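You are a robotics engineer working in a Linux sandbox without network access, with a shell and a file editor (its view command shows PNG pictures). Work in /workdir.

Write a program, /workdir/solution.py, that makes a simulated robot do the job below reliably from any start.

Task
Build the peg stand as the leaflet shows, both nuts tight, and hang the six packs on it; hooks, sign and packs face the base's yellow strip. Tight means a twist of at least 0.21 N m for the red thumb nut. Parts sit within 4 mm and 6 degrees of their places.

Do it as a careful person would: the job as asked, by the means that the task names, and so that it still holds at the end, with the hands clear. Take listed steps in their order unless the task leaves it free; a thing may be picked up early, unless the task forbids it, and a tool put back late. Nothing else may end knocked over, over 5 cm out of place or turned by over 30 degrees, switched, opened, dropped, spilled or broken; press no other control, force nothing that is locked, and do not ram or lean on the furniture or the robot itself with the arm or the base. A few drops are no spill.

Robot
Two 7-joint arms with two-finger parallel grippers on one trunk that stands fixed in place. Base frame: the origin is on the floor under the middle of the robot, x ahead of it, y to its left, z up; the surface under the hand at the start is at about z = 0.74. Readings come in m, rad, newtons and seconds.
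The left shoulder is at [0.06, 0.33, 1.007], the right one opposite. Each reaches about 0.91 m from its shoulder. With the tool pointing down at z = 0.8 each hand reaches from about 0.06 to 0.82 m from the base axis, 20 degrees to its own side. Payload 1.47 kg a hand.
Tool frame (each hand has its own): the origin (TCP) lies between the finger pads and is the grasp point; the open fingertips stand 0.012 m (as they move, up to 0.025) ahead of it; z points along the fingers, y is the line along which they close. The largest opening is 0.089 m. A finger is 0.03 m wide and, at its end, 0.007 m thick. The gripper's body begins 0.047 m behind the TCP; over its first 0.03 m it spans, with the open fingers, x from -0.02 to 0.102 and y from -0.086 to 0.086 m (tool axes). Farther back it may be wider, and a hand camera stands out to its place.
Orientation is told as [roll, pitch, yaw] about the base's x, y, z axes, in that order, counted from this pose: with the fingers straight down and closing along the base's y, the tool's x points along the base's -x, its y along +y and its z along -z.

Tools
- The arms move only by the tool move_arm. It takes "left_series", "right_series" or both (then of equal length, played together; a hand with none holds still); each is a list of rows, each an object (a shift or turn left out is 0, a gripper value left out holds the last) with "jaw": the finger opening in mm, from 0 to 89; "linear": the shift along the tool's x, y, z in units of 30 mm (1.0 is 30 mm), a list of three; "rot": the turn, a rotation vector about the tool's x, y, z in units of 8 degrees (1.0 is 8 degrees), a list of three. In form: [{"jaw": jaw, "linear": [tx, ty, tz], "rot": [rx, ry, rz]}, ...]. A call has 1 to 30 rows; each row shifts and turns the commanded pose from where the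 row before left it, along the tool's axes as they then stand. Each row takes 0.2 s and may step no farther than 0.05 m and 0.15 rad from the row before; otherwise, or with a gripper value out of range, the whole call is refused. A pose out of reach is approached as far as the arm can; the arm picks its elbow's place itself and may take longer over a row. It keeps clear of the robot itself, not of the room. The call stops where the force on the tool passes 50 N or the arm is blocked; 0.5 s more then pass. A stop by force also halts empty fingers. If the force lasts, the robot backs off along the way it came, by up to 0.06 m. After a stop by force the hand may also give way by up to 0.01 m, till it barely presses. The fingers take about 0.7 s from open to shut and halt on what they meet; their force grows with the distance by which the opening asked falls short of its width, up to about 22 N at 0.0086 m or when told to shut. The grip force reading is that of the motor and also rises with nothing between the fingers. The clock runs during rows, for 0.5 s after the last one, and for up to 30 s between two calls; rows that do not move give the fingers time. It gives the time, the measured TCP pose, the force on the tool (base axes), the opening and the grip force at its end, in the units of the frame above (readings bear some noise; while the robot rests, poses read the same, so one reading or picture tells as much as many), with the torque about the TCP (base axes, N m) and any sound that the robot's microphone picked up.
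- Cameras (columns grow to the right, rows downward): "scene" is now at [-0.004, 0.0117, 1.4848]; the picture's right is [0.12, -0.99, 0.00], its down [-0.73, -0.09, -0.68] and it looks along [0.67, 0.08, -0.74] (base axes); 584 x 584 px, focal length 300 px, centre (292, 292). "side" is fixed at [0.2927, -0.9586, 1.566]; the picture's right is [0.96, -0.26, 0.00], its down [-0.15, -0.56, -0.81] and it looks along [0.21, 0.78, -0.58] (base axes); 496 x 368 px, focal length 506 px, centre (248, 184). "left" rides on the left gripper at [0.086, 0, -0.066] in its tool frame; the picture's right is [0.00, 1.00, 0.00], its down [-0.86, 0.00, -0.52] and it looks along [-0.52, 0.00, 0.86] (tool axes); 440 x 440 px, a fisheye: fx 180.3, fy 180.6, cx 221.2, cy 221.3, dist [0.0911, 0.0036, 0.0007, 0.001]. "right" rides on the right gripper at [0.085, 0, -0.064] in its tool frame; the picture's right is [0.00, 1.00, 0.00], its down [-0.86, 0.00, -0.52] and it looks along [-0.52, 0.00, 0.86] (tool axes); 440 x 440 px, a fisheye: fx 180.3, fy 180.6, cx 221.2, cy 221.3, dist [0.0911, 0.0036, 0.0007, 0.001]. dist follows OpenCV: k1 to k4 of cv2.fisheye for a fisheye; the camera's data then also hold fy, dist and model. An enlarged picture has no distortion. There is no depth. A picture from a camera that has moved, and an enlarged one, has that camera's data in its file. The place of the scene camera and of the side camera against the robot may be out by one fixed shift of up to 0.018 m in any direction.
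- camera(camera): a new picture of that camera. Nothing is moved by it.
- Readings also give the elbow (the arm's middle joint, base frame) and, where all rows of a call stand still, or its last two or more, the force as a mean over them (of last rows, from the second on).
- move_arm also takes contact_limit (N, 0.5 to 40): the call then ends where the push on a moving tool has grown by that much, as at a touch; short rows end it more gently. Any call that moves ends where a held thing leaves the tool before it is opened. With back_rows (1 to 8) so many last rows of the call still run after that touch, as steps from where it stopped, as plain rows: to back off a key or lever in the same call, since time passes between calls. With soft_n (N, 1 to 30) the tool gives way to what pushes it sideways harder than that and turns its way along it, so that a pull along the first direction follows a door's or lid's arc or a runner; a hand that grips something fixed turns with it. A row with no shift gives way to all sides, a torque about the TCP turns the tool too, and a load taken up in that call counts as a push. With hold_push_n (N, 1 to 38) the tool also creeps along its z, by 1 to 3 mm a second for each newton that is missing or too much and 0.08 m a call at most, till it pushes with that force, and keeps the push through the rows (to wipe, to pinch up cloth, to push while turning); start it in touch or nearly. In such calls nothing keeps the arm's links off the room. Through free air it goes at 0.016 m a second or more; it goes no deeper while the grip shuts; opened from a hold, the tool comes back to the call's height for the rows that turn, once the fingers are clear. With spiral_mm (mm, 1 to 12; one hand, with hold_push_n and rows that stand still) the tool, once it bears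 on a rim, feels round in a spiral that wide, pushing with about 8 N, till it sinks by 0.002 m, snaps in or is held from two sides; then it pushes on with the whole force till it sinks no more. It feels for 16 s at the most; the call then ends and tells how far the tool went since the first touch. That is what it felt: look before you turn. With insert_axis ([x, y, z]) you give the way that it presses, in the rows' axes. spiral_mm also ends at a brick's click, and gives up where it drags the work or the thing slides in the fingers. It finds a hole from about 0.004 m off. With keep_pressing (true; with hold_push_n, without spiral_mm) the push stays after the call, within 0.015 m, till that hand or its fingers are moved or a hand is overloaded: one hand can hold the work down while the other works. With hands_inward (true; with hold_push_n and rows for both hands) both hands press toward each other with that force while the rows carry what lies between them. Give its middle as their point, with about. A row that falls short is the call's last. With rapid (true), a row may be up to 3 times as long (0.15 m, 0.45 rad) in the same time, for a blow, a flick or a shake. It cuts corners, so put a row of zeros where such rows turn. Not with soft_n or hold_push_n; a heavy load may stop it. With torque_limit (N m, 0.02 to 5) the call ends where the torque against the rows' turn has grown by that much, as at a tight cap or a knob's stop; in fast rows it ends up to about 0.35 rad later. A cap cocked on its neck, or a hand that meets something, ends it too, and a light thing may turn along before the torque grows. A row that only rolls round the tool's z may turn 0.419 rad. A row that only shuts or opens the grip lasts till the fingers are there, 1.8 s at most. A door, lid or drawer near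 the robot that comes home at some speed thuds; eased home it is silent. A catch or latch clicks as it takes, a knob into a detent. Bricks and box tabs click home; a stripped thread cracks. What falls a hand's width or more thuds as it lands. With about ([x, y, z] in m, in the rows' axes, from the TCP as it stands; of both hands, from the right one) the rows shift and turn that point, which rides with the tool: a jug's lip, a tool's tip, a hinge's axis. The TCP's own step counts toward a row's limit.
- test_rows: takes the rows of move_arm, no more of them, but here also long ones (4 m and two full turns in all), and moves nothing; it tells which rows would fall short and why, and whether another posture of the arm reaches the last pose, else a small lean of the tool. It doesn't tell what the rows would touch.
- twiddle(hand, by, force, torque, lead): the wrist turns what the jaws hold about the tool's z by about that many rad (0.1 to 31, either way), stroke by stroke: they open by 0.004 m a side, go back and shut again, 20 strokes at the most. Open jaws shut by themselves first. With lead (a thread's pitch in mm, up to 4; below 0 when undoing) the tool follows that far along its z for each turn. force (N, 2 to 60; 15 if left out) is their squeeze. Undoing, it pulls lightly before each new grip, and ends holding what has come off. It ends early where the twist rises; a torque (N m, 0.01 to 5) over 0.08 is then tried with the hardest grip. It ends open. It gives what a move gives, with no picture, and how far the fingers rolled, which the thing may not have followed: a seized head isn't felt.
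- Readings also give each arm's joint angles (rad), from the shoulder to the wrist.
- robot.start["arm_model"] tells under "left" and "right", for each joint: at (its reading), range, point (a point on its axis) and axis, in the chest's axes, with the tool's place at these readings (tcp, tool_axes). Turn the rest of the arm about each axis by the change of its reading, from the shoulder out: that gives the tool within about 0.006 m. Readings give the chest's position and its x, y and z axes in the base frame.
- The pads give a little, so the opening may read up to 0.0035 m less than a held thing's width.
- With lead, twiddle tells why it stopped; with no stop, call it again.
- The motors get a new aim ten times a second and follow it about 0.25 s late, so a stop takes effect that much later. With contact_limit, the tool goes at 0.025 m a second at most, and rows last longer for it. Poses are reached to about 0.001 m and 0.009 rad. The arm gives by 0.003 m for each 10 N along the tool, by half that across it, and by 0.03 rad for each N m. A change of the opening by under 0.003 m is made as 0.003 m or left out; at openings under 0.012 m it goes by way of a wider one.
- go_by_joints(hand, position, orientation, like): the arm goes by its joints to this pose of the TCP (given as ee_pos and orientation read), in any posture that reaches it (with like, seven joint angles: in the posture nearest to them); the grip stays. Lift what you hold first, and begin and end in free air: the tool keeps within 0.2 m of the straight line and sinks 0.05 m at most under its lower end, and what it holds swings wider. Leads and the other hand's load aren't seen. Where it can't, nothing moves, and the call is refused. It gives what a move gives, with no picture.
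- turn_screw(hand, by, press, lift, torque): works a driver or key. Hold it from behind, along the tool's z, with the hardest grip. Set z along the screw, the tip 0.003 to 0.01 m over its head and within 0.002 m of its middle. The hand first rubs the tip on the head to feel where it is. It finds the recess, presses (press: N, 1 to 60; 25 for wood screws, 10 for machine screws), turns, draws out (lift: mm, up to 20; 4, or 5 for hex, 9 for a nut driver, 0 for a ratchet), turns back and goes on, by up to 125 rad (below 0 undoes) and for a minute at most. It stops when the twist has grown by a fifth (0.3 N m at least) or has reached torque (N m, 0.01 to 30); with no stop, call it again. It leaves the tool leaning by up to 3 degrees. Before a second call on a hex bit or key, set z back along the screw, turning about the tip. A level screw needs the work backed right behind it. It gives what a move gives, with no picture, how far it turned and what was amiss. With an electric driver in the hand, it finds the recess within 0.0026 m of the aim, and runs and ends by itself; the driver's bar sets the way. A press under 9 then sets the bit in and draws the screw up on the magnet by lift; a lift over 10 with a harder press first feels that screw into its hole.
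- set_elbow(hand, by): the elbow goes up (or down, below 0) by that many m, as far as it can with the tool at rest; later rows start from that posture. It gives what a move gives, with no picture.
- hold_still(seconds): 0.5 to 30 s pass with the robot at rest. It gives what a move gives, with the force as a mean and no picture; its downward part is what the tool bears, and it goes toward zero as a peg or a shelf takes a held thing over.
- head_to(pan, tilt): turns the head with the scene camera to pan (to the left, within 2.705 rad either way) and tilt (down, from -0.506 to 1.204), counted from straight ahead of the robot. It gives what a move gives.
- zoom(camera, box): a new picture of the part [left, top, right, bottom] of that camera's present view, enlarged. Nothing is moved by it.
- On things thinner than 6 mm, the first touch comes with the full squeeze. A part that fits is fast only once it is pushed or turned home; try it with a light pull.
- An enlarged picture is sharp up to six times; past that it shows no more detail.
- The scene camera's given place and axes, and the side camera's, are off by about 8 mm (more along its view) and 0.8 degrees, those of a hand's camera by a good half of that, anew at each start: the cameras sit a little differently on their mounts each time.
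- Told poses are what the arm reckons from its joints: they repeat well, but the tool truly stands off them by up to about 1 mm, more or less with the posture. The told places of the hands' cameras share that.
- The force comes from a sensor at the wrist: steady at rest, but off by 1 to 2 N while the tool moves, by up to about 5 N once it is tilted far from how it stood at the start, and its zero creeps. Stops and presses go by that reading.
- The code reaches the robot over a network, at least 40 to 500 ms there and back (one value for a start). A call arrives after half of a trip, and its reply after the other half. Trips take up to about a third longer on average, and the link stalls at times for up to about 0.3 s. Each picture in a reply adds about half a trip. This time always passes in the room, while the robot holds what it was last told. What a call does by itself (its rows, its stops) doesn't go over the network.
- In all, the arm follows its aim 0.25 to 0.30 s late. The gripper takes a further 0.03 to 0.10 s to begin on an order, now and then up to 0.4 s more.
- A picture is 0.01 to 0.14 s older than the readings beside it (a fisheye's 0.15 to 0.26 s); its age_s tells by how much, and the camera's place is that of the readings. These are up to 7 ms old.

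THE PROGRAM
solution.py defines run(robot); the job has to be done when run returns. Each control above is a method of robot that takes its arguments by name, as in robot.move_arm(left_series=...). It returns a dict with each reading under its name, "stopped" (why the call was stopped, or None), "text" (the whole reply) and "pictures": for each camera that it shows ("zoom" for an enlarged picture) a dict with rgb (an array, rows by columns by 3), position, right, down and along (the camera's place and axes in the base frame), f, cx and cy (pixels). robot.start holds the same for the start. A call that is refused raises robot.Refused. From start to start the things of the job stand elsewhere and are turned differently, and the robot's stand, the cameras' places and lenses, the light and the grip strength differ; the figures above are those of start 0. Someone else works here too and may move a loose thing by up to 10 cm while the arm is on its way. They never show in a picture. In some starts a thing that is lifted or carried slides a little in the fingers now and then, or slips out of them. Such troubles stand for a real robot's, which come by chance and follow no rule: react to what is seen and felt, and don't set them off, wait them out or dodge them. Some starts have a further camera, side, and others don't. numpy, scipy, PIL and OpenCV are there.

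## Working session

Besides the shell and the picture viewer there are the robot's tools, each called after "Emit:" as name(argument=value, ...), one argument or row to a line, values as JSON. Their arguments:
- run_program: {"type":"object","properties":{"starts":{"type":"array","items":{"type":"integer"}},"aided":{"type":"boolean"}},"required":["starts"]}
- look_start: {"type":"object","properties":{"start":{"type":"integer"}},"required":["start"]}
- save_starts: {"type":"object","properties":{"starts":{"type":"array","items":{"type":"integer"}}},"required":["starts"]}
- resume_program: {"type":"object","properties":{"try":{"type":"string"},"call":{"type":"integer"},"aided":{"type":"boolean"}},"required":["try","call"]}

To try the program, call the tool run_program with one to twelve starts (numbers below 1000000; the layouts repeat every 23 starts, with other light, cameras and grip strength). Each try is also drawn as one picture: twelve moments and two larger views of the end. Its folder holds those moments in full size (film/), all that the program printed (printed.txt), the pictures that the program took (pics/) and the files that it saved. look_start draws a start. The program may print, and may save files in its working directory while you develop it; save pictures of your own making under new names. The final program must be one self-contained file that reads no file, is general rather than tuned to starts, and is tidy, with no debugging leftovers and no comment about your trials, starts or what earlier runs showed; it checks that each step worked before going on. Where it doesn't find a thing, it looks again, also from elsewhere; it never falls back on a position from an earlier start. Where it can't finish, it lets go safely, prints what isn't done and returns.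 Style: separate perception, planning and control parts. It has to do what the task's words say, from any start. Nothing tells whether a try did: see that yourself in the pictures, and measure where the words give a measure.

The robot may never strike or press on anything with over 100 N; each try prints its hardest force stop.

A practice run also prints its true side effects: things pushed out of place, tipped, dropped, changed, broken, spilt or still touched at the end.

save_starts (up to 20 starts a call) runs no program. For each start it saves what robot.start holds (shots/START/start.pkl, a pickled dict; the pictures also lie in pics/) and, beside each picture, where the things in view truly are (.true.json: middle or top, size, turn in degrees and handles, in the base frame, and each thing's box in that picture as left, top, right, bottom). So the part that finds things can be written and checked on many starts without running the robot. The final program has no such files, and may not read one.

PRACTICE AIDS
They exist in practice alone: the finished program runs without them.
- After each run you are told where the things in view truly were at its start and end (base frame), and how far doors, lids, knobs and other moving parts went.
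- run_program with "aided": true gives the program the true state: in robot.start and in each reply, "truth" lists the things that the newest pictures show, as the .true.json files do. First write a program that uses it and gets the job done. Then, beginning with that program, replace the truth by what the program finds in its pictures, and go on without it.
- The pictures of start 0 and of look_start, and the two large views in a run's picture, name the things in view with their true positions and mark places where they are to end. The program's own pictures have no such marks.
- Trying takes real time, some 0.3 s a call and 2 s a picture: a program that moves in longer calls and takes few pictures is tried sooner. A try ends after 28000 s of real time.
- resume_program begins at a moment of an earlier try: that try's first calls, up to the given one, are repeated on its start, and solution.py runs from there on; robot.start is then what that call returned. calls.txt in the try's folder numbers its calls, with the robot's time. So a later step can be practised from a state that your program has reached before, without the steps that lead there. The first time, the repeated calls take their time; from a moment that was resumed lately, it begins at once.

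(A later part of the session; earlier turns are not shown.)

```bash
        others = [other for other in self.world.bodies if (body.kind, other.kind) != ('post', 'board')]
        return body.clearance(others) > -overlap and all(
            np.linalg.norm(other.middle - body.middle) > 0.015 for other in others)

    def votes(self, shape):
        if not shape.marks:
            return []
        large = shape.kind in FIXTURES or shape.kind == 'base'
        xs, ys = WORK_AREA
        places = grid((xs[0], xs[1] + 0.2 * large), ys, (12 if large else 4 if shape.kind == 'nut' else 6) * MM)
        claims = [body for body in self.world.bodies if body.kind not in FLOORS or body.shape.colour == shape.colour]
        poses = vote(shape, self.view, places if large else self.world.on_floor(places), shape.rests + shape.leans,
                     silhouettes(self.view, claims + self.view.screens), 4 + 4 * (shape.kind == 'nut'))
        turns = {'tray': 4, 'sign': 2}.get(shape.kind, 1)
        return [pose @ spin(EZ, 2 * math.pi * k / turns) for pose in poses[:max(2, len(poses) // turns)]
                for k in range(turns)]

    def bonus(self, body):
        """Tells the ways round of a tray by the packs in it."""
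        if body.kind != 'tray':
            return 0.0
        homes = [body.pose @ place for place in HOMES['pack'][1]]
        return np.max([likeness(pack, homes, [self.view]) for pack in PACKS.values()], 0).mean()

    def find_front_edge(self):
        """Sets how near to the robot the table reaches."""
        nearest = min(body.corners[:, 0].min() for body in self.world.bodies)
        for x in np.arange(nearest, WORK_AREA[0][0], -0.004):
            pixels = self.view.project(grid((x, x + MM), (-0.25, 0.25), 0.005))
            if x < nearest - 0.012 and self.view.sample(pixels, self.view.colour('table')).mean() < 0.7:
                break
            nearest = x if x < nearest - 0.012 else nearest
        self.world.front = nearest
E
cat > src/e_observer.py <<'E'


class Observer:
    """Takes the pictures and measures things in them."""

    def __init__(self, rig, world):
        self.rig, self.world = rig, world
        self.cameras = {name: Camera(name) for name in ('scene', 'left', 'right')}
        self.overview = None

    def hand_view(self, arm, points, margin):
        """An enlarged picture of the points from a hand's camera, or None if they lie outside its field."""
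        camera, lens = self.cameras[arm.name], arm.lens
        local = apply(inverse(arm.pose @ arm.eye @ camera.mount), np.reshape(points, (-1, 3)))
        sideways = np.linalg.norm(local[:, :2], axis=1, keepdims=True) + 1e-9
        angle = np.arctan2(sideways, local[:, 2:])
        bent = angle * np.polyval([*lens['dist'][::-1], 1], np.minimum(angle, 1.2) ** 2)
        if angle.min() > 62 * DEG:
            return None
        pixels = lens['f'] * bent * local[:, :2] / sideways + (lens['cx'], lens['cy'])
        size = lens['rgb'].shape[0]
        box = square_box(np.clip(pixels, 0.08 * size, 0.92 * size), size,
                         lens['f'] * margin / np.linalg.norm(local, axis=1).min(), 0.33 * size)
        fingers = Body(hand_shape(round(arm.width), whole=False), arm.pose)
        return View(camera, self.rig.zoom(arm.name, box), [fingers])

    def scene_view(self, point, margin):
        """An enlarged picture of a point from the head, or None if the robot is in the way."""
        eye, screens = self.overview.pose[:3, 3], self.rig.limbs()
        if hidden(np.array([point]), eye, screens, 0.0)[0]:
            return None
        size = self.overview.size[0]
        box = square_box(self.overview.project([point]), size, self.overview.f * margin / np.linalg.norm(eye - point))
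        return View(self.cameras['scene'], self.rig.zoom('scene', box), screens)

    def table_view(self):
        """The whole work area, put together from two enlarged pictures."""
        if self.overview is None:
            self.overview = View(self.cameras['scene'], self.rig.picture('scene'))
        (near, far), _ = WORK_AREA
        (u, top), (_, bottom) = self.overview.project([(far, 0, TABLE_Z + 0.15), (near, 0, TABLE_Z)])
        side = min(bottom - top, self.overview.size[0] / 2.2)
        left, right = (self.rig.zoom('scene', (x, top, x + side, top + side)) for x in (u - side, u))
        rgb = np.hstack([left['rgb'], right['rgb']])
        return View(self.cameras['scene'], {**left, 'rgb': rgb}, self.rig.limbs())

    def first_survey(self):
        """Finds things roughly, while the cameras' mounts are not known yet."""
        view = self.table_view()
        learn_grey([view], grid((0.45, 0.8), (-0.25, 0.25), 0.01))
        Survey(self.world, view).run()
        return view

    def calibrate(self, table_view, hand_views):
        """Learns how each camera truly sits from what they all see of the base, and finds things anew."""
        base = self.world.one('base')
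        for name in ('left', 'right'):
            learn_grey([view for view in hand_views if view.camera.name == name],
                       base.position + grid((-0.3, 0.15), (-0.25, 0.25), 0.01) * (1, 1, 0))
        for view in hand_views:
            seen, others = base.at(base.pose), self.world.others(base)
            snap(seen, play(35, 35, yaw=3), [view], others)
            snap(seen, play(5, 5, 12, 1, 1, 1), [view], others)
            fit([seen], [play(10, 10, 10, 1, 1, 1)], [view], others, reach=(3, 2, 1, 1), view_play=play())
            view.error = inverse(view.pose) @ base.pose @ inverse(seen.pose) @ view.pose
        views, cameras = [table_view, *hand_views], list(self.cameras.values())
        fit([base], [play(30, 30, yaw=3)], views, self.world.others(base), cameras, reach=(1.5, 1.5, 1, 1))
        for _ in range(2):
            self.world.bodies = [base]
            Survey(self.world, table_view).run()
            marks = [body for body in self.world.bodies if body.kind in ('base', 'bar', 'sign', 'board')]
            support = fit(marks, [level_play(body, 6) for body in marks], views, self.world.others(*marks), cameras,
                          reach=(3, 2, 1.2, 0.8, 0.6))
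        Survey(self.world, table_view).find_front_edge()
        return support[0] > 0.35

    def survey(self):
        Survey(self.world, self.table_view()).run()

    def search(self, arm, point):
        """Looks for missing things round a point with a hand's camera."""
        Survey(self.world, self.hand_view(arm, point, 0.2)).run()

    def close_views(self, arm, points, margin):
        """Pictures of each point from the hand and from the head, as far as they see it."""
        views = [view for point in points
                 for view in (self.hand_view(arm, point, margin), self.scene_view(point, margin))]
        return [view for view in views if view]

    def inspect(self, arm, body):
        """Measures a loose thing from close by. Gives how far it is from where it was thought to be."""
        views = [view for view in [self.hand_view(arm, body.corners, 0.014)] if view]
        guesses = [body.pose]
        if body.kind == 'nut' and views:
            views += [view for view in [self.scene_view(body.middle, 0.03)] if view]
            places = self.world.on_floor(body.middle + grid((-0.02, 0.02), (-0.02, 0.02), 2 * MM) * (1, 1, 0))
            guesses += vote(body.shape, views[0], places, body.shape.rests + body.shape.leans,
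                            silhouettes(views[0], views[0].screens), 6)
        found = [locate(body.shape, guess, views, self.world.others(body), 8, 0.5) for guess in guesses]
        seen, merit = max(found, key=lambda pair: pair[1])
        if merit < 0.8 * FOUND:
            self.world.forget(body)
            raise Mishap(f'the {body.kind} is not where it was')
        before, body.pose = body.pose, seen.pose
        return before

    def examine(self, arm, views, slide):
        """Measures how the held thing sits in the fingers, given that it may have slid by so many mm."""
        held = arm.held
        pads = inverse(held.pose) @ arm.pose @ mm(z=fingertip(arm.grip.width) - 6)
        gravity = play(z=slide, about=frame(axes=held.pose[:3, :3].T))
        loose = play(3, 0.3, 0, 0.4, 6, 0.4, pads) + gravity
        snap(held, loose, views, self.world.bodies)
        support = fit([held], [0.4 * loose], views, self.world.others(held))[0]
        arm.offset = inverse(arm.pose) @ held.pose
        return support

    def align(self, arm, slot):
        """Measures a slot's seat and the held part together. Gives the pose in which the part belongs."""
        goal = self.world.goal(slot)
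        views = self.close_views(arm, apply(goal, slot.foci), 0.04)
        hosts = [self.world.mounted(host) for host in slot.hosts]
        self.examine(arm, views, 14)
        seat, others = Body(slot.seat, goal), self.world.others(*hosts)
        snap(seat, level_play(seat, 7), views, others)
        measured = [host.at(seat.pose @ inverse(goal) @ host.pose) for host in hosts]
        support = fit(measured, [level_play(host, 2, 0.3) for host in measured], views, others)
        if support.mean() < 0.25:
            raise Mishap(f'the place of the {slot.name} is not to be seen')
        for host, seen in zip(hosts, measured):
            if host.kind == 'base':
                self.world.put_base(seen.pose)
            host.pose = seen.pose
        return self.world.goal(slot)

    def confirm(self, arm, part, slot):
        """Whether the part that was let go sits in its slot."""
        goal = self.world.goal(slot)
        views = self.close_views(arm, [apply(goal, part.shape.middle)], min(part.shape.radius + 0.015, 0.16))
        seen, merit = locate(part.shape, goal, views, self.world.others(part), 6, 2)
        part.pose = seen.pose
        return merit > 0.7 * FOUND and np.linalg.norm(seen.middle - apply(goal, part.shape.middle)) < 5 * MM


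def square_box(pixels, size, margin, largest=math.inf):
    """A square round the pixels that lies inside a picture of this size."""
    low, high = pixels.min(0), pixels.max(0)
    half = float(np.clip((high - low).max() / 2 + margin, size / 12, min(largest, size / 2)))
    middle = np.clip((low + high) / 2, half, size - half)
    return (*(middle - half), *(middle + half))
E
cat > src/f_planning.py <<'E'


# ---------------------------------------------------------------------------
# Planning: reach and routes
# ---------------------------------------------------------------------------

WRIST_BACK, WRIST_OFFSET, ARM_LENGTH = 0.247, 0.076, 0.649
TWIST_RANGE = (-15 * DEG, 375 * DEG)
LEAST_REACH, CRUISE_CLEARANCE, HAND_PAD = 0.010, 0.028, 2.0


def wrist_from_shoulder(arm, tools):
    return tools[..., :3, 3] - WRIST_BACK * tools[..., :3, 2] - arm.shoulder


def reach_margin(arm, tools):
    """How far each tool pose lies inside the arm's range."""
    wrist = wrist_from_shoulder(arm, tools)
    along = (wrist * tools[..., :3, 2]).sum(-1)
    across = np.sqrt(np.maximum((wrist ** 2).sum(-1) - along ** 2, 0))
    return np.minimum(ARM_LENGTH - np.hypot(across - WRIST_OFFSET, along), wrist[..., 0] - 0.13)


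def bearing(arm, tools):
    wrist = wrist_from_shoulder(arm, tools)
    return np.arctan2(wrist[..., 1], wrist[..., 0])


def stance_of(tool):
    """A tool pose as six numbers: its position, the swing of the fingers from straight down, and its yaw."""
    axis = np.cross(-EZ, tool[:3, 2])
    swing = axis / np.sinc(math.acos(np.clip(-tool[2, 2], -1, 1)) / math.pi)
    return np.r_[tool[:3, 3], swing[:2], yaw_of(turn(-swing) @ tool[:3, :3] @ FINGERS_DOWN)]


def tools_of(stances):
    stances = np.reshape(stances, (-1, 6))
    tools = np.tile(np.eye(4), (len(stances), 1, 1))
    tools[:, :3, 3] = stances[:, :3]
    tools[:, :3, :3] = turn(stances[:, 3:] * (1, 1, 0)) @ turn(stances[:, 3:] * (0, 0, 1)) @ FINGERS_DOWN
    return tools


def present_stance(arm):
    """The arm's stance, with the yaw wound as far as the wrist's last joint is."""
    stance = stance_of(arm.pose)
    expected = bearing(arm, arm.pose) + arm.sign * (arm.last_joint + 195 * DEG)
    stance[5] = expected + wrap(stance[5] - expected)
    return stance


def within_reach(arm, stance, margin):
    """The stance drawn toward the shoulder until it has this margin."""
    stance = np.array(stance)
    for _ in range(4):
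        short = max(0.0, margin - reach_margin(arm, tools_of(stance))[0])
        stance[:2] -= short * unit(stance[:2] - (0.35, 0.7 * arm.shoulder[1]))
    return stance


def outlines(arm, start, end):
    """Rough ways from one stance to another, as lists of stances."""
    yield [start, end]
    lowest, rng = max(start[2], end[2]), np.random.default_rng(1)
    for height in lowest + np.array([0.0, 0.025, 0.055, 0.09, 0.13, 0.18, 0.24]):
        up, down = (within_reach(arm, np.r_[s[:2], height, s[3:]], 0.015) for s in (start, end))
        yield [start, up, down, end]
        for _ in range(10):
            middle = np.r_[rng.uniform((0.3, -0.2), (0.62, 0.2)) + (0, 0.4 * arm.shoulder[1]), height, 0, 0, 0]
            turn_from, turn_to = (within_reach(arm, np.r_[middle[:3], s[3:]], 0.02) for s in (start, end))
            yield [start, up, turn_from, turn_to, down, end]
            yield [start, up, (turn_from + turn_to) / 2, down, end]


def stance_lengths(stances):
    steps = np.diff(stances, axis=0)
    return np.hypot(np.linalg.norm(steps[:, :3], axis=1), 0.16 * np.linalg.norm(steps[:, 3:], axis=1))


def routes(arm, target, obstacles):
    """Ways for the tool to a pose that keep it and its load clear of the obstacles, the best first."""
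    start, end = present_stance(arm), stance_of(target)
    boxes = hand_shape(round(arm.width), HAND_PAD).solids

    def clearance(tools):
        room = separation(tools, boxes, obstacles, CRUISE_CLEARANCE)
        if arm.held:
            room = np.minimum(room, separation(tools @ arm.offset, arm.held.shape.solids, obstacles, CRUISE_CLEARANCE))
        return room

    ends, queue = clearance(np.array([arm.pose, target])), []
    for winding in range(-2, 3):
        wound = end + (0, 0, 0, 0, 0, 2 * math.pi * winding)
        twist = arm.sign * (wound[5] - bearing(arm, target))
        if TWIST_RANGE[0] < twist < TWIST_RANGE[1]:
            strain = 0.5 * max(0.0, abs(twist - math.pi) - 160 * DEG)
            queue += [(stance_lengths(way).sum() + strain, False, way) for way in outlines(arm, start, wound)]
    while queue:
        queue.sort(key=lambda entry: -entry[0])
        cost, checked, way = queue.pop()
        if checked:
            yield way
            continue
        stances = np.vstack([start] + [np.linspace(a, b, 2 + int(length / 0.012))[1:]
                                       for a, b, length in zip(way, way[1:], stance_lengths(way)) if length > MM])
        tools, gone = tools_of(stances), np.r_[0, np.cumsum(stance_lengths(stances))]
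        margin = reach_margin(arm, tools)
        if margin.min() < min(LEAST_REACH, margin[0], margin[-1]) - 2 * MM:
            continue
        room, from_ends = clearance(tools), np.array([gone, gone[-1] - gone])
        if np.all(room >= np.minimum((ends[:, None] - 1.5 * MM + 0.1 * from_ends).min(0), 0.008)):
            wanted = np.minimum((ends[:, None] + 0.6 * from_ends).min(0), CRUISE_CLEARANCE)
            queue.append((cost + 6 * np.maximum(wanted - room, 0).sum(), True, [*tools_of(stances), target]))


def parking(arm):
    """A pose beside the work area, with the wrist wound as it is, but away from its stops."""
    place = flat(0.34, arm.sign * 0.53, 1.07) @ frame(axes=FINGERS_DOWN)
    twist = arm.sign * (present_stance(arm)[5] - bearing(arm, arm.pose))
    return frame(place[:3, 3], tool_axes(bearing(arm, place) + arm.sign * np.clip(twist, 40 * DEG, 300 * DEG)))


def vantage(arm, point, yaw, height, obstacles):
    """A pose from which the hand's camera looks down at a point, facing along the yaw, or as near as it gets."""
    back = 0.6 * (height + 0.065) - 0.086
    stance = np.r_[point[:2] - back * np.array([math.cos(yaw), math.sin(yaw)]), point[2] + height, 0, 0, yaw]
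    stance[0] = max(stance[0], 0.3)
    for _ in range(20):
        tool = tools_of(within_reach(arm, stance, 0.03))[0]
        if Body(hand_shape(89, HAND_PAD), tool).clearance(obstacles, 0.05) > 0.04:
            break
        stance[:3] += (-0.01, 0, 0.012)
    return tool


# ---------------------------------------------------------------------------
# Planning: grips, relays and the place of the base
# ---------------------------------------------------------------------------

HOP_COST, STEEPEST = 2.5, 62 * DEG
LIFT = [mm(z=35)]
Hop = collections.namedtuple('Hop', 'arm grip part source target final')


def way_out(shape, poses, tools, grip):
    """The shift that takes the open fingers off a thing and clear of it."""
    across, along = tools[..., :3, 1], tools[..., :3, 2]
    away = EZ - across[..., 2:] * across - along
    away /= np.linalg.norm(away, axis=-1, keepdims=True) + 1e-9
    tips = tools[..., :3, 3] + fingertip(grip.width) * MM * along
    lowest = (tips * away).sum(-1) - 15 * MM * np.abs((tools[..., :3, 0] * away).sum(-1))
    corners = shape.corners() @ poses[..., :3, :3].swapaxes(-1, -2) + poses[..., None, :3, 3]
    return away * ((corners * away[..., None, :]).sum(-1).max(-1) - lowest + 12 * MM)[..., None]


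def reach_cost(arm, tools):
    """The cost of working through the tool poses (..., step, 4, 4) with an arm; endless out of reach."""
    margin = reach_margin(arm, tools).min(-1)
    first = tools[..., 0, :, :]
    twist = arm.sign * (np.arctan2(-first[..., 0, 1], first[..., 1, 1]) - bearing(arm, first))
    cost = (1.5 * np.clip(1 - margin / 0.04, 0, 1) + 0.5 * np.clip(1 - np.abs(wrap(twist)) / (45 * DEG), 0, 1)
            + 3 * np.maximum(-arm.sign * first[..., 1, 3] - 0.08, 0))
    return np.where(margin > LEAST_REACH, cost, np.inf)


def grip_options(shape, poses, entry, obstacles, arms=()):
    """Each grip's cost at each pose, whatever the arm, and the tool poses that it passes through there.

    `entry` is the thing's way in, as shifts in its own axes, or None for straight up and down.
    """
    poses = np.reshape(poses, (-1, 4, 4))
    ways = [raised(poses, 0.035)] if entry is None else [poses @ step for step in entry[:2]]
    costs = np.full((len(poses), len(shape.grips)), np.inf)
    tools = np.zeros((*costs.shape, 3 + len(ways), 4, 4))
    for g, grip in enumerate(shape.grips):
        at = poses @ grip.pose
        out = way_out(shape, poses, at, grip)
        tools[:, g] = np.stack([at, moved(at, out / 2), moved(at, out)] + [way @ grip.pose for way in ways], 1)
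        costs[:, g] = grip.cost + 0.7 * (np.arccos(np.clip(-at[:, 2, 2], -1, 1)) / (45 * DEG)) ** 2
    costs[-tools[:, :, 0, 2, 2] < math.cos(STEEPEST)] = np.inf
    if arms:
        costs[np.all([np.isinf(reach_cost(arm, tools)) for arm in arms], 0)] = np.inf
    for width, opening in {(grip.width, grip.opening) for grip in shape.grips}:
        alike = np.array([(grip.width, grip.opening) == (width, opening) for grip in shape.grips])
        tightest = np.full(costs.shape, 4 * MM)
        for step, jaw in [(0, width), (0, opening), (1, opening), (2, opening)] + [(3 + k, width) for k in range(len(ways))]:
            open_ = np.isfinite(costs) & alike & (tightest > 0.3 * MM)
            room = separation(tools[open_][:, step], hand_shape(jaw, HAND_PAD).solids, obstacles, 4 * MM)
            tightest[open_] = np.minimum(tightest[open_], room)
        costs += np.where(tightest > 0.3 * MM, 1 - tightest / (4 * MM), np.inf)
    return costs, tools


def grip_costs(arms, shape, poses, entry, obstacles):
    """The cost of each grip with each arm at each pose, as (pose, arm, grip)."""
    costs, tools = grip_options(shape, poses, entry, obstacles, arms)
    return np.stack([costs + reach_cost(arm, tools) for arm in arms], 1)


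def slot_bias(slot):
    """Rules out the grips with which a slot cannot be filled: a nut is turned from above, a pack led from the front."""
    fits = {'nut': lambda grip: grip.cost == 0, 'pack': lambda grip: grip.pose[1, 0] < 0}.get(slot.shape.kind)
    return np.array([0.0 if fits is None or fits(grip) else np.inf for grip in slot.shape.grips])


def goal_poses(slot, goal):
    return slot.shape.twins(goal)


def resting_places(world, part, obstacles, wishes, step=0.03):
    """Poses in which a part can be set down on the table with room round it, near the wished points."""
    shape, poses = part.shape, []
    places = grid((world.front + 0.02, 0.8), (-0.45, 0.5), step)
    bounds = np.array([[shape.solids[:, 0].min(0), shape.solids[:, 1].max(0)]])
    for rest in shape.rests:
        repeats = shape.folds if abs(rest[2, 2]) > 0.99 else 1
        for yaw in np.arange(math.ceil(12 / repeats)) * 30 * DEG:
            turned = spin(EZ, yaw) @ rest
            laid = moved(np.tile(turned, (len(places), 1, 1)), places)
            rim = places[:, 0] + apply(turned, shape.corners())[:, 0].min() - world.front
            room = np.minimum(separation(laid, bounds, obstacles, 0.05), 2 * rim - 0.01)
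            best = {np.argmax(6 * room - np.linalg.norm(places[:, :2] - wish[:2], axis=1)) for wish in wishes}
            poses += [laid[k] for k in best if room[k] > 0.008]
    return poses


def plan_transfer(world, arms, part, slot, relays):
    """The cheapest way to bring a part to its slot, if need be by setting it down and gripping it anew.

    Gives the whole cost and the first hop.
    """
    shape, others = part.shape, world.others(part)
    obstacles = others + [TABLE]
    sources, goals = shape.twins(part.pose), goal_poses(slot, world.goal(slot))
    take = grip_costs(arms, shape, sources, None, obstacles)
    give = grip_costs(arms, shape, goals, slot.entry, obstacles) + slot_bias(slot)
    targets, finals = goals, len(goals)
    if relays:
        wishes = [np.array([0.42, 0.0]), (part.position + goals[0, :3, 3]) / 2]
        spots = np.array([shape.twins(pose) for pose in resting_places(world, part, others, wishes)])
        drops = np.array([0, 3, 6] if shape.kind == 'nut' else [0]) * MM
        laid = np.array([raised(spots, drop) for drop in drops]).reshape(len(drops), -1, shape.folds, 4, 4)
        costs = grip_costs(arms, shape, laid, None, obstacles).reshape(*laid.shape[:3], *give.shape[1:])
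        take_up, set_down = costs[0].min(1), costs + 150 * drops[:, None, None, None, None] + RELAY_RISK[shape.kind]
        onward = np.full(laid.shape[1], np.inf)
        for _ in range(3):
            best = np.minimum(give.min(0), (set_down.min((0, 2)) + onward[:, None, None]).min(0, initial=np.inf))
            onward = (take_up + best).min((1, 2)) + HOP_COST
        give = np.concatenate([give, (set_down + onward[:, None, None, None]).reshape(-1, *give.shape[1:])])
        targets = np.concatenate([goals, laid.reshape(-1, 4, 4)])
    total = take.min(0) + give.min(0)
    a, g = np.unravel_index(total.argmin(), total.shape)
    target = give[:, a, g].argmin()
    return total[a, g], Hop(arms[a], shape.grips[g], part, sources[take[:, a, g].argmin()], targets[target], target < finals)


RELAY_RISK = {'post': 3.0, 'bar': 0.5, 'sign': 0.5, 'hook': 2.0, 'nut': 0.0, 'pack': 0.5}


def plan_step(world, arms, slot):
    """The next hop toward filling a slot, or None if no loose part can be brought there."""
    plans = [plan_transfer(world, arms, part, slot, False) for part in world.loose(slot.shape)]
    if min((cost for cost, _ in plans), default=np.inf) > 2 * HOP_COST:
        plans += [plan_transfer(world, arms, part, slot, True) for part in world.loose(slot.shape)]
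    cost, hop = min(plans, key=lambda plan: plan[0], default=(np.inf, None))
    return hop if np.isfinite(cost) else None


def plan_clearing(world, arms, part, keep_out):
    """A hop that takes a part out of the way of some bodies, or None."""
    shape, others = part.shape, world.others(part)
    spots = resting_places(world, part, others + keep_out, [part.position, np.array([0.3, 0.0])], 0.012)
    spots = [pose for pose in spots if pose[2, 2] > 0.99]
    if not spots:
        return None
    sources, targets = shape.twins(part.pose), np.concatenate([shape.twins(pose) for pose in spots])
    take = grip_costs(arms, shape, sources, None, others + [TABLE])
    give = grip_costs(arms, shape, targets, None, others + keep_out + [TABLE])
    give += np.array([0.2 * gap(pose, part.pose)[1] for pose in targets])[:, None, None]
    total = take.min(0) + give.min(0)
    a, g = np.unravel_index(total.argmin(), total.shape)
    hop = Hop(arms[a], shape.grips[g], part, sources[take[:, a, g].argmin()], targets[give[:, a, g].argmin()], False)
    return hop if np.isfinite(total[a, g]) else None


def build_costs(world, arms, shifts):
    """What it would cost to do all steps with the base moved by each of the shifts."""
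    base, total = world.one('base'), np.zeros(len(shifts))
    stand, supply = [base, TABLE], {}
    for slot in STEPS[1:]:
        shape, goal = slot.shape, base.pose @ slot.pose
        if shape not in supply:
            supply[shape] = [grip_costs(arms, shape, shape.twins(part.pose), None, world.others(part) + [TABLE]).min(0)
                             for part in world.loose(shape)]
        costs, tools = grip_options(shape, goal_poses(slot, goal)[::max(1, shape.folds // 4)], slot.entry, stand)
        costs += slot_bias(slot)
        usable = np.nonzero(np.isfinite(costs))
        tools = shifts[:, None, None] @ tools[usable]
        give = np.stack([costs[usable] + reach_cost(arm, tools) for arm in arms], 1)
        cost = give.min((1, 2), initial=np.inf) + HOP_COST + RELAY_RISK[shape.kind]
        for take in sorted(supply[shape], key=lambda costs: -costs.min())[:1]:
            if np.isfinite(take.min()):
                cost = np.minimum(cost, (give + take[:, usable[1]] - take.min()).min((1, 2), initial=np.inf))
        total += np.minimum(cost, 100)
        stand.append(Body(shape, goal))
    return total


Drag = collections.namedtuple('Drag', 'target grips sweep blockers')


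def plan_drag(world, arms):
    """Where to pull the base with both hands so that all steps are in easy reach; None if it may stay."""
    base = world.one('base')
    steps = np.array(list(itertools.product(np.arange(-0.24, 0.001, 0.015), np.arange(-0.09, 0.1, 0.03),
                                            np.arange(-45, 46, 15) * DEG)))
    targets = np.array([flat(*(base.position + (x, y, 0)), yaw_of(base.pose) + yaw) for x, y, yaw in steps])
    sweeps = np.array([[blend(base.pose, target, share) for share in (0.2, 0.4, 0.6, 0.8, 1)] for target in targets])

    def swept_room(bodies):
        return separation(sweeps, base.shape.solids, bodies, 0.02).reshape(len(targets), -1).min(1)

    fixtures = [body for body in world.bodies if body.kind in FIXTURES]
    movable = world.others(base, *fixtures)
    free = swept_room(fixtures) > min(0.012, base.clearance(fixtures) - MM)
    free &= np.array([apply(target, base.shape.corners())[:, 0].min() > world.front + 0.015 for target in targets])
    blocked = np.array([swept_room([body]) < min(0.015, base.clearance([body]) - MM) for body in movable])
    effort = 2.5 + 8 * np.hypot(steps[:, 0], steps[:, 1]) + 1.5 * np.abs(steps[:, 2]) + 3.0 * blocked.sum(0)
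    choices = np.flatnonzero(free)
    costs = build_costs(world, arms, np.concatenate([targets[choices] @ inverse(base.pose), [UP]]))
    obstacles = world.others(base) + [TABLE]
    start = grip_costs(arms, base.shape, base.pose, None, obstacles)[0]
    for k in np.argsort(costs[:-1] + effort[choices])[:40]:
        choice = choices[k]
        if costs[k] + effort[choice] >= costs[-1]:
            break
        blockers = [body for body, row in zip(movable, blocked) if row[choice]]
        sweep = [base.at(pose) for pose in sweeps[choice]]
        holds = start + grip_costs(arms, base.shape, targets[choice], None, world.others(base, *blockers) + [TABLE])[0]
        pairs = [(holds[0, i] + holds[1, j], i, j) for i, j in itertools.product(*map(np.flatnonzero, np.isfinite(holds)))
                 if hands_apart(arms, [base.shape.grips[i], base.shape.grips[j]], (base.pose, targets[choice]))]
        if pairs and (not blockers or any(plan_clearing(world, arms, body, sweep) for body in blockers)):
            return Drag(targets[choice], [base.shape.grips[i] for i in min(pairs)[1:]], sweep, blockers)
    return None


def hands_apart(arms, grips, poses):
    """Whether two hands on the base keep clear of each other, with the arms uncrossed."""
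    shape = hand_shape(grips[0].opening, 8.0)
    for pose in poses:
        left, right = (pose @ grip.pose for grip in grips)
        if left[1, 3] < right[1, 3] - 0.06 or Body(shape, left).clearance([Body(shape, right)]) < 0.02:
            return False
    return True
E
cat > src/g_control.py <<'E'


# ---------------------------------------------------------------------------
# Control: the robot
# ---------------------------------------------------------------------------

ROW_SHIFT, ROW_TURN, ROWS_PER_CALL = 0.030, 8 * DEG, 30
FREE_STEP, CARRY_STEP, FINE_STEP = 0.045, 0.028, 0.005


def rows_through(poses, step):
    """Rows that lead from the first pose through the others; poses that lie close together share a row."""
    rows, last = [], poses[0]
    for pose, following in zip(poses[1:], [*poses[2:], None]):
        if following is not None and step > FINE_STEP and np.all(np.array(gap(last, following)) < (step, 0.145)):
            continue
        distance, angle = gap(last, pose)
        count = max(1, math.ceil(distance / step), math.ceil(angle / 0.145))
        for k in range(count):
            twist = twist_between(blend(last, pose, k / count), blend(last, pose, (k + 1) / count))
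            rows.append({'linear': (twist[:3] / ROW_SHIFT).tolist(), 'rot': (twist[3:] / ROW_TURN).tolist()})
        last = pose
    return rows


class Rig:
    """The robot and its latest readings."""

    def __init__(self, robot):
        self.robot, self.readings = robot, dict(robot.start)
        self.arms = [Arm(self, 'left', 1), Arm(self, 'right', -1)]

    def call(self, control, **arguments):
        """Works a control. Gives why it stopped, or an empty text."""
        reply = getattr(self.robot, control)(**arguments)
        self.readings.update(reply)
        for arm in self.arms:
            if arm.held:
                arm.held.pose = arm.pose @ arm.offset
        return reply['stopped'] or ''

    def play(self, series, **options):
        """Plays rows, given by arm, in as many calls as they need."""
        for first in range(0, max(map(len, series.values())), ROWS_PER_CALL):
            stop = self.call('move_arm', **options, **{
                arm.name + '_series': rows[first:first + ROWS_PER_CALL] for arm, rows in series.items()})
            if stop:
                return stop
        return ''

    def picture(self, camera):
        return self.robot.camera(camera=camera)['pictures'][camera]

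    def zoom(self, camera, box):
        return self.robot.zoom(camera=camera, box=[float(edge) for edge in box])['pictures']['zoom']

    def limbs(self):
        return [body for arm in self.arms for body in arm.limbs()]


class Arm:
    """One arm with its gripper, and what it holds: the body, the grip and the body's pose in the tool frame."""

    def __init__(self, rig, name, sign):
        self.rig, self.name, self.sign = rig, name, sign
        self.held = self.grip = self.offset = None
        start = rig.readings
        self.shoulder = np.array(start['chest position']) + start['arm_model'][name]['point'][1]
        self.lens = start['pictures'][name]
        self.eye = inverse(self.pose) @ picture_pose(self.lens)

    def reading(self, name):
        return np.array(self.rig.readings[f'{self.name}_{name}'], float)

    @property
    def pose(self):
        axes = Rotation.from_euler('xyz', self.reading('orientation')).as_matrix() @ FINGERS_DOWN
        return frame(self.reading('ee_pos'), axes)

    @property
    def width(self):
        return float(np.clip(self.reading('grip_width') / MM, 0, 89))

    @property
    def last_joint(self):
        return self.reading('joint angles')[6]

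    @property
    def hand(self):
        return Body(hand_shape(round(self.width)), self.pose)

    def limbs(self):
        """The hand, the forearm and the upper arm."""
        joints = [self.pose[:3, 3] - WRIST_BACK * self.pose[:3, 2], self.reading('elbow'), self.shoulder]
        bodies = [self.hand]
        for a, b in zip(joints, joints[1:]):
            x = unit(b - a)
            y = unit(np.cross(EZ + 0.01 * EX, x))
            link = block('link', (-40, np.linalg.norm(b - a) / MM + 40), (-60, 60), (-65, 65))
            bodies.append(Body(link, frame(a, np.column_stack([x, y, np.cross(x, y)]))))
        return bodies

    def move(self, *poses, step=FINE_STEP, **options):
        return self.rig.play({self: rows_through([self.pose, *poses], step)}, **options)

    def can_follow(self, poses):
        """Asks the robot whether the arm reaches all along a way."""
        picks = np.unique(np.linspace(0, len(poses) - 1, ROWS_PER_CALL + 1).round().astype(int))
        way = [self.pose] + [poses[k] for k in picks[1:]]
        twists = [twist_between(a, b) for a, b in zip(way, way[1:])]
        rows = [{'linear': (t[:3] / ROW_SHIFT).tolist(), 'rot': (t[3:] / ROW_TURN).tolist()} for t in twists]
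        reply = self.rig.robot.test_rows(**{self.name + '_series': rows})
        return not any('fall short' in key for key in reply)

    def settle(self, pose, **options):
        """Moves to a pose close by and corrects what is left over."""
        for _ in range(3):
            distance, angle = gap(self.pose, pose)
            if distance < 0.6 * MM and angle < 0.6 * DEG:
                break
            stop = self.move(pose, **options)
            if stop:
                return stop
        return ''

    def set_jaw(self, opening):
        return self.rig.play({self: [{'jaw': float(opening)}]})

    def take(self, body, grip):
        self.held, self.grip, self.offset = body, grip, inverse(grip.pose)
        body.pose = self.pose @ self.offset

    def grips_well(self):
        return abs(self.width - self.grip.width) < 1.3

    def grips_anything(self):
        return self.width > self.grip.squeeze + 1.3

    def let_go(self):
        self.set_jaw(self.grip.opening)
        self.held = None

    def feel_in(self, push, radius):
        """Presses down and feels round for the hole."""
        down = self.pose[:3, :3].T @ -EZ
        return self.rig.play({self: [{}] * 6}, hold_push_n=push, spiral_mm=radius, insert_axis=down.tolist())
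E
cat > src/h_job.py <<'E'


# ---------------------------------------------------------------------------
# Control: handling of the parts
# ---------------------------------------------------------------------------

HEAD_TILT = 0.88
NUT_TORQUE, THREAD_PITCH, THREAD_LENGTH = 0.3, 1.0, 6 * MM


class Handler:
    """Carries out the planned moves and checks each of them."""

    def __init__(self, rig, world, observer):
        self.rig, self.world, self.observer = rig, world, observer

    def obstacles(self, arm):
        return self.world.others(arm.held) + [TABLE] + [other.hand for other in self.rig.arms if other is not arm]

    def travel(self, arm, target):
        """Takes the tool through free air to a pose."""
        if np.all(np.array(gap(arm.pose, target)) < (MM, DEG)):
            return
        for way in itertools.islice(routes(arm, target, self.obstacles(arm)), 12):
            if arm.can_follow(way):
                stop = arm.move(*way[1:], step=CARRY_STEP if arm.held else FREE_STEP)
                self.check(arm, stop)
                if np.any(np.array(gap(arm.pose, target)) > (0.01, 4 * DEG)):
                    raise Mishap(f'the {arm.name} hand fell short')
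                return
        raise Mishap(f'there is no way for the {arm.name} hand')

    def check(self, arm, stop):
        """Raises a mishap if a move ended early or the held thing no longer sits as it was gripped."""
        if arm.held and not arm.grips_well():
            raise Mishap(f'the {arm.held.kind} slipped')
        if stop:
            raise Mishap(f'the {arm.name} hand was stopped')

    def park(self):
        for arm in sorted(self.rig.arms, key=lambda arm: -arm.pose[2, 3]):
            self.travel(arm, parking(arm))

    def reach_for(self, arm, part, grip, source):
        """Brings the open fingers round a thing, after a look at it from close by."""
        arm.set_jaw(grip.opening)
        tool = source @ grip.pose
        out = way_out(part.shape, source, tool, grip)
        self.travel(arm, moved(tool, out))
        before = self.observer.inspect(arm, part)
        return before

    def pick(self, hop):
        """Looks at a part from close by, grips it and lifts it clear."""
        arm, grip, part = hop.arm, hop.grip, hop.part
        arm.set_jaw(grip.opening)
        tool = hop.source @ grip.pose
        self.travel(arm, moved(tool, way_out(part.shape, hop.source, tool, grip)))
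        self.observer.inspect(arm, part)
        source = nearest_twin(part.shape, part.pose, hop.source)
        tool = source @ grip.pose
        others = self.world.others(part) + [TABLE]
        if gap(source, hop.source)[1] > 10 * DEG or Body(hand_shape(grip.opening), tool).clearance(others) < -0.5 * MM:
            return False
        self.travel(arm, moved(tool, way_out(part.shape, source, tool, grip)))
        self.check(arm, arm.move(tool, contact_limit=6) or arm.settle(tool, contact_limit=6))
        arm.set_jaw(grip.squeeze)
        arm.take(part, grip)
        if not arm.grips_well():
            arm.let_go()
            raise Mishap(f'the fingers did not close on the {part.kind} as they should')
        self.check(arm, arm.move(raised(arm.pose, 0.035), step=0.009))
        return True

    def withdraw(self, arm):
        """Opens the fingers and takes them off the thing."""
        part, grip = arm.held, arm.grip
        arm.let_go()
        self.check(arm, arm.move(moved(arm.pose, way_out(part.shape, part.pose, arm.pose, grip)), step=0.01))

    def tool_for(self, arm, pose):
        return pose @ inverse(arm.offset)

    def set_down(self, arm, target):
        """Sets the held thing down on the table."""
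        self.travel(arm, self.tool_for(arm, raised(target, 0.035)))
        arm.move(self.tool_for(arm, target), contact_limit=3)
        self.withdraw(arm)

    def mount(self, arm, slot, target):
        """Brings the held part into its slot and checks that it sits there."""
        part = arm.held
        twin = inverse(self.world.goal(slot)) @ target
        self.travel(arm, self.tool_for(arm, raised(target @ slot.entry[0], 0.012 * (part.kind != 'pack'))))
        if part.kind == 'pack':
            self.hang(arm, slot)
        else:
            self.insert(arm, slot, twin)
        if part.kind == 'nut':
            self.tighten(arm, slot)
        self.withdraw(arm)
        if not self.observer.confirm(arm, part, slot):
            raise Mishap(f'the {slot.name} does not sit in its place')
        part.slot = slot

    def insert(self, arm, slot, twin):
        """Lowers the held part into or onto its seat, feeling for it where it does not go in."""
        kind = arm.held.kind
        for _ in range(3):
            self.check(arm, arm.move(self.tool_for(arm, self.world.goal(slot) @ slot.entry[0] @ twin), contact_limit=4))
            goal = self.observer.align(arm, slot) @ twin
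            seated = raised(goal, THREAD_LENGTH if kind == 'nut' else 0.0)
            self.check(arm, arm.settle(self.tool_for(arm, raised(goal, slot.mouth + 3 * MM)), contact_limit=4))
            arm.move(self.tool_for(arm, raised(seated, -2 * MM)), contact_limit=3 if kind in ('bar', 'sign') else 4)
            self.check(arm, '')
            if arm.held.position[2] > seated[2, 3] + 2.5 * MM:
                arm.feel_in(10, 4)
                self.check(arm, '')
            if arm.held.position[2] < seated[2, 3] + 2.5 * MM:
                return
            self.check(arm, arm.move(raised(arm.pose, 0.012)))
        raise Mishap(f'the {slot.name} does not go in')

    def tighten(self, arm, slot):
        """Spins the held nut down its stud until the twist is reached."""
        nut = arm.held
        for _ in range(6):
            stop = self.rig.call('twiddle', hand=arm.name, by=25, lead=THREAD_PITCH, torque=NUT_TORQUE, force=15)
            if stop:
                break
        if 'rose to the torque' not in stop or nut.position[2] > self.world.goal(slot)[2, 3] + 2.5 * MM:
            arm.let_go()
            raise Mishap(f'the {slot.name} did not run down tight')

    def hang(self, arm, slot):
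        """Threads the held pack onto its hook."""
        goal = self.observer.align(arm, slot)
        way = [self.tool_for(arm, goal @ step) for step in slot.entry[1:]]
        self.check(arm, arm.move(way[0], step=0.008) or arm.settle(way[0]))
        self.check(arm, arm.move(*way[1:], contact_limit=3.5) or arm.settle(way[-1], contact_limit=3.5))
        arm.move(self.tool_for(arm, goal), contact_limit=2)

    def drag_base(self, drag):
        """Pulls the base over the table by its two sockets."""
        base, arms = self.world.one('base'), self.rig.arms
        for arm, grip in zip(arms, drag.grips):
            arm.set_jaw(grip.opening)
            tool = base.pose @ grip.pose
            self.travel(arm, moved(tool, way_out(base.shape, base.pose, tool, grip)))
            self.observer.inspect(arm, base)
        for arm, grip in zip(arms, drag.grips):
            self.check(arm, arm.move(base.pose @ grip.pose, contact_limit=6))
        self.rig.play({arm: [{'jaw': 0.0}] for arm in arms})
        distance, angle = gap(base.pose, drag.target)
        shares = np.linspace(0, 1, 2 + int((distance + 0.15 * angle) / 0.006))
        holds = [inverse(base.pose) @ arm.pose for arm in arms]
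        if all(abs(arm.width - grip.width) < 1.5 for arm, grip in zip(arms, drag.grips)):
            ways = [[blend(base.pose, drag.target, share) @ hold for share in shares] for hold in holds]
            self.rig.play({arm: [row_between(a, b) for a, b in zip(way, way[1:])] for arm, way in zip(arms, ways)})
        self.rig.play({arm: [{'jaw': grip.opening}] for arm, grip in zip(arms, drag.grips)})
        self.rig.play({arm: [row_between(arm.pose, raised(arm.pose, 0.01))] * 6 for arm in arms})
        self.world.put_base(drag.target)

    def make_safe(self):
        """Frees the hands after a mishap and lifts them clear."""
        for arm in self.rig.arms:
            if arm.held and arm.grips_anything():
                floor = self.world.on_floor([arm.held.middle])[0, 2]
                arm.move(raised(arm.pose, floor - arm.held.corners[:, 2].min() - 2 * MM), contact_limit=3)
            if arm.held:
                self.world.forget(arm.held)
                arm.let_go()
            for _ in range(5):
                if arm.hand.clearance(self.world.bodies + [TABLE]) < 0.012 or arm.pose[2, 3] < 0.84:
                    arm.move(tools_of(within_reach(arm, stance_of(raised(arm.pose, 0.03)), 0.005))[0], contact_limit=10)


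def nearest_twin(shape, pose, like):
    """The pose in which the shape looks the same and that is turned most like the given one."""
    if shape.folds > 4:
        between = pose[:3, :3].T @ like[:3, :3]
        pose = pose @ spin(EZ, math.atan2(between[1, 0] - between[0, 1], between[0, 0] + between[1, 1]))
        if lean_of(pose) < 8 * DEG:
            return flat(*pose[:3, 3], yaw_of(pose))
    return min(shape.twins(pose), key=lambda twin: gap(twin, like)[1])


def row_between(a, b):
    twist = twist_between(a, b)
    return {'linear': (twist[:3] / ROW_SHIFT).tolist(), 'rot': (twist[3:] / ROW_TURN).tolist()}


# ---------------------------------------------------------------------------
# The job
# ---------------------------------------------------------------------------

TRIES_PER_STEP = 10


class Job:
    def __init__(self, robot):
        self.rig, self.world = Rig(robot), World()
        self.observer = Observer(self.rig, self.world)
        self.handler = Handler(self.rig, self.world, self.observer)

    def undone(self):
        return [slot for slot in STEPS[1:] if not self.world.mounted(slot)]

    def prepare(self):
        """Clears the view, finds the things and calibrates the cameras on the base."""
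        self.rig.call('head_to', pan=0.0, tilt=HEAD_TILT)
        self.handler.park()
        table_view, hand_views = self.observer.first_survey(), []
        base = self.world.one('base')
        if base is None:
            raise Mishap('the base is not to be seen')
        for arm in self.rig.arms:
            for yaw in np.array([15, 110, 250]) * DEG:
                self.handler.travel(arm, vantage(arm, base.position, arm.sign * yaw, 0.2, self.world.bodies))
                hand_views.append(self.observer.hand_view(arm, base.corners, 0.05))
            self.handler.park()
        if not self.observer.calibrate(table_view, [view for view in hand_views if view]):
            raise Mishap('the cameras do not agree on the base')

    def shift(self, hop, slot=None):
        if self.handler.pick(hop):
            if hop.final:
                self.handler.mount(hop.arm, slot, hop.target)
            else:
                self.handler.set_down(hop.arm, hop.target)

    def advance(self, slot):
        """Does the next thing toward filling a slot."""
        arms = self.rig.arms
        drag = plan_drag(self.world, arms) if slot is STEPS[1] else None
        if drag and drag.blockers:
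            self.shift(next(filter(None, (plan_clearing(self.world, arms, body, drag.sweep) for body in drag.blockers))))
        elif drag:
            self.handler.drag_base(drag)
        else:
            hop = plan_step(self.world, arms, slot)
            if hop is None:
                raise Mishap(f'no part for the {slot.name} is found within reach')
            self.shift(hop, slot)

    def run(self):
        self.prepare()
        tries = collections.Counter()
        while self.undone() and tries[self.undone()[0]] < TRIES_PER_STEP:
            slot = self.undone()[0]
            tries[slot] += 1
            try:
                self.advance(slot)
            except Mishap as mishap:
                print(f'{slot.name}: {mishap}')
                self.handler.make_safe()
            self.handler.park()
            self.observer.survey()


def run(robot):
    job = Job(robot)
    try:
        job.run()
    except (Mishap, robot.Refused) as reason:
        print(f'Stopped: {reason}')
        job.handler.make_safe()
    undone = job.undone()
    print('Not done: ' + ', '.join(slot.name for slot in undone) if undone else 'The peg stand is built and stocked.')
E
python3 - <<'E'
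c=open('/workdir/src/c_vision.py').read()
c=c.replace('''        axes = np.column_stack([picture[k] for k in ('right', 'down', 'along')])
        self.told = frame(picture['position'], turn(rotvec(axes)))
''','''        self.told = picture_pose(picture)
''').replace('''class View:''','''def picture_pose(picture):
    axes = np.column_stack([picture[k] for k in ('right', 'down', 'along')])
    return frame(picture['position'], turn(rotvec(axes)))


class View:''')
open('/workdir/src/c_vision.py','w').write(c)
E
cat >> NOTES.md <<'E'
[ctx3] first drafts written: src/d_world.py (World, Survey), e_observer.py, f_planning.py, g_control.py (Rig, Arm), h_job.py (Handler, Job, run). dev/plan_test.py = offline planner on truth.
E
cat > dev/fake.py <<'E'
exec(open('/workdir/dev/env.py').read())
NAME={'peg stand base':'base','cross bar':'bar','header sign':'sign','red thumb nut':'nut','white post':'post','peg hook':'hook'}
class FakeArm:
    def __init__(s,name,sign): s.name,s.sign,s.shoulder,s.held,s.width=name,sign,np.array([.06,.33*sign,1.007]),None,40; s.pose=frame((.34,.53*sign,1.07),tool_axes(sign*2.)); s.last_joint=-1.9
ARMS=[FakeArm('left',1),FakeArm('right',-1)]
def truth_world(s):
    w=World(); T=truth(s)
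    for s2 in (s+23,s+46):
        if _g.glob(f'/workdir/shots/{s2}'):
            T+=[t for t in truth(s2) if all(np.linalg.norm(np.array(t['centre'])-u['centre'])>.012 or t['name']!=u['name'] for u in T)]
    for t in T:
        k=NAME.get(t['name'],t['name'].split()[0]); sh=SHAPES.get(k) or PACKS.get(k)
        if not sh: continue
        R=spin(EZ,t['yaw']*DEG)
        if k=='nut' and t['tilt']>5: R=R@spin(EY,t['tilt']*DEG)
        p=moved(R,np.array(t['centre'])-apply(R,sh.middle))
        if k in('base','bar','sign'): p[2,3]=TABLE_Z
        w.bodies.append(Body(sh,p))
    return w
E
python3 - <<'E'
exec(open('/workdir/dev/fake.py').read())
import collections
for s in range(23):
    w=truth_world(s); print(s, dict(collections.Counter(b.kind for b in w.bodies)), end=' | ')
E
```

```text
0 {'base': 1, 'post': 2, 'bar': 1, 'sign': 1, 'hook': 3, 'pack': 6, 'nut': 2} | 1 {'base': 1, 'post': 2, 'bar': 1, 'sign': 1, 'hook': 3, 'pack': 6, 'nut': 2} | 2 {'base': 1, 'post': 2, 'bar': 1, 'sign': 1, 'hook': 3, 'pack': 6, 'nut': 2} | 3 {'base': 1, 'post': 2, 'bar': 1, 'sign': 1, 'hook': 3, 'pack': 6, 'nut': 2} | 4 {'base': 1, 'post': 2, 'bar': 1, 'sign': 1, 'hook': 3, 'pack': 6, 'nut': 2} | 5 {'base': 1, 'post': 2, 'bar': 1, 'sign': 1, 'hook': 3, 'pack': 6, 'nut': 2} | 6 {'base': 1, 'post': 2, 'bar': 1, 'sign': 1, 'hook': 3, 'pack': 6, 'nut': 2} | 7 {'base': 1, 'post': 2, 'bar': 1, 'sign': 1, 'hook': 3, 'pack': 6, 'nut': 2} | 8 {'base': 1, 'post': 2, 'bar': 1, 'sign': 1, 'hook': 3, 'pack': 6, 'nut': 2} | 9 {'base': 1, 'post': 2, 'bar': 1, 'sign': 1, 'hook': 3, 'pack': 6, 'nut': 2} | 10 {'base': 1, 'post': 2, 'bar': 1, 'sign': 1, 'hook': 3, 'pack': 6, 'nut': 2} | 11 {'base': 1, 'post': 2, 'bar': 1, 'sign': 1, 'hook': 3, 'pack': 6, 'nut': 2} | 12 {'base': 1, 'post': 2, 'bar': 1,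 'sign': 1, 'hook': 3, 'pack': 6, 'nut': 2} | 13 {'base': 1, 'post': 2, 'bar': 1, 'sign': 1, 'hook': 3, 'pack': 6, 'nut': 2} | 14 {'base': 1, 'post': 2, 'bar': 1, 'sign': 1, 'hook': 3, 'pack': 6, 'nut': 2} | 15 {'base': 1, 'post': 2, 'bar': 1, 'sign': 1, 'hook': 3, 'pack': 6, 'nut': 2} | 16 {'base': 1, 'post': 2, 'bar': 1, 'sign': 1, 'hook': 3, 'pack': 6, 'nut': 2} | 17 {'base': 1, 'post': 2, 'bar': 1, 'sign': 1, 'hook': 3, 'pack': 6, 'nut': 2} | 18 {'base': 1, 'post': 2, 'bar': 1, 'sign': 1, 'hook': 3, 'pack': 6, 'nut': 2} | 19 {'base': 1, 'post': 2, 'bar': 1, 'sign': 1, 'hook': 3, 'pack': 6, 'nut': 2} | 20 {'base': 1, 'post': 2, 'bar': 1, 'sign': 1, 'hook': 3, 'pack': 6, 'nut': 2} | 21 {'base': 1, 'post': 2, 'bar': 1, 'sign': 1, 'hook': 3, 'pack': 6, 'nut': 2} | 22 {'base': 1, 'post': 2, 'bar': 1, 'sign': 1, 'hook': 3, 'pack': 6, 'nut': 2} | 
```

```bash
cd /workdir && ls runs/015*/pics | head -12; head -30 runs/015*/calls.txt | cut -c1-120 | tail -8; df -h . | tail -1; du -sh runs; cat runs/015*/pics/$(ls runs/015*/pics | grep zoom.json | head -1) | tr -d ' \n' | cut -c1-400
```

```text
133_zoom.json
133_zoom.png
134_scene.json
134_scene.png
135_zoom.json
135_zoom.png
148_zoom.json
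148_zoom.png
149_zoom.json
149_zoom.png
150_zoom.json
150_zoom.png
23 43.4 s move_arm
24 45.0 s move_arm
25 46.3 s move_arm
26 47.6 s move_arm
27 49.1 s move_arm
28 50.7 s move_arm
29 51.8 s move_arm
30 53.1 s move_arm
/dev/vda        252G  1.8G   80G   3% /
262M	runs
{"position":[0.5492,-0.1535,1.0158],"right":[-0.9585,0.2853,-0.0056],"down":[0.2415,0.8212,0.517],"along":[0.1521,0.4941,-0.856],"f":654.4,"cx":234.8,"cy":146.3,"age_s":0.17}
```

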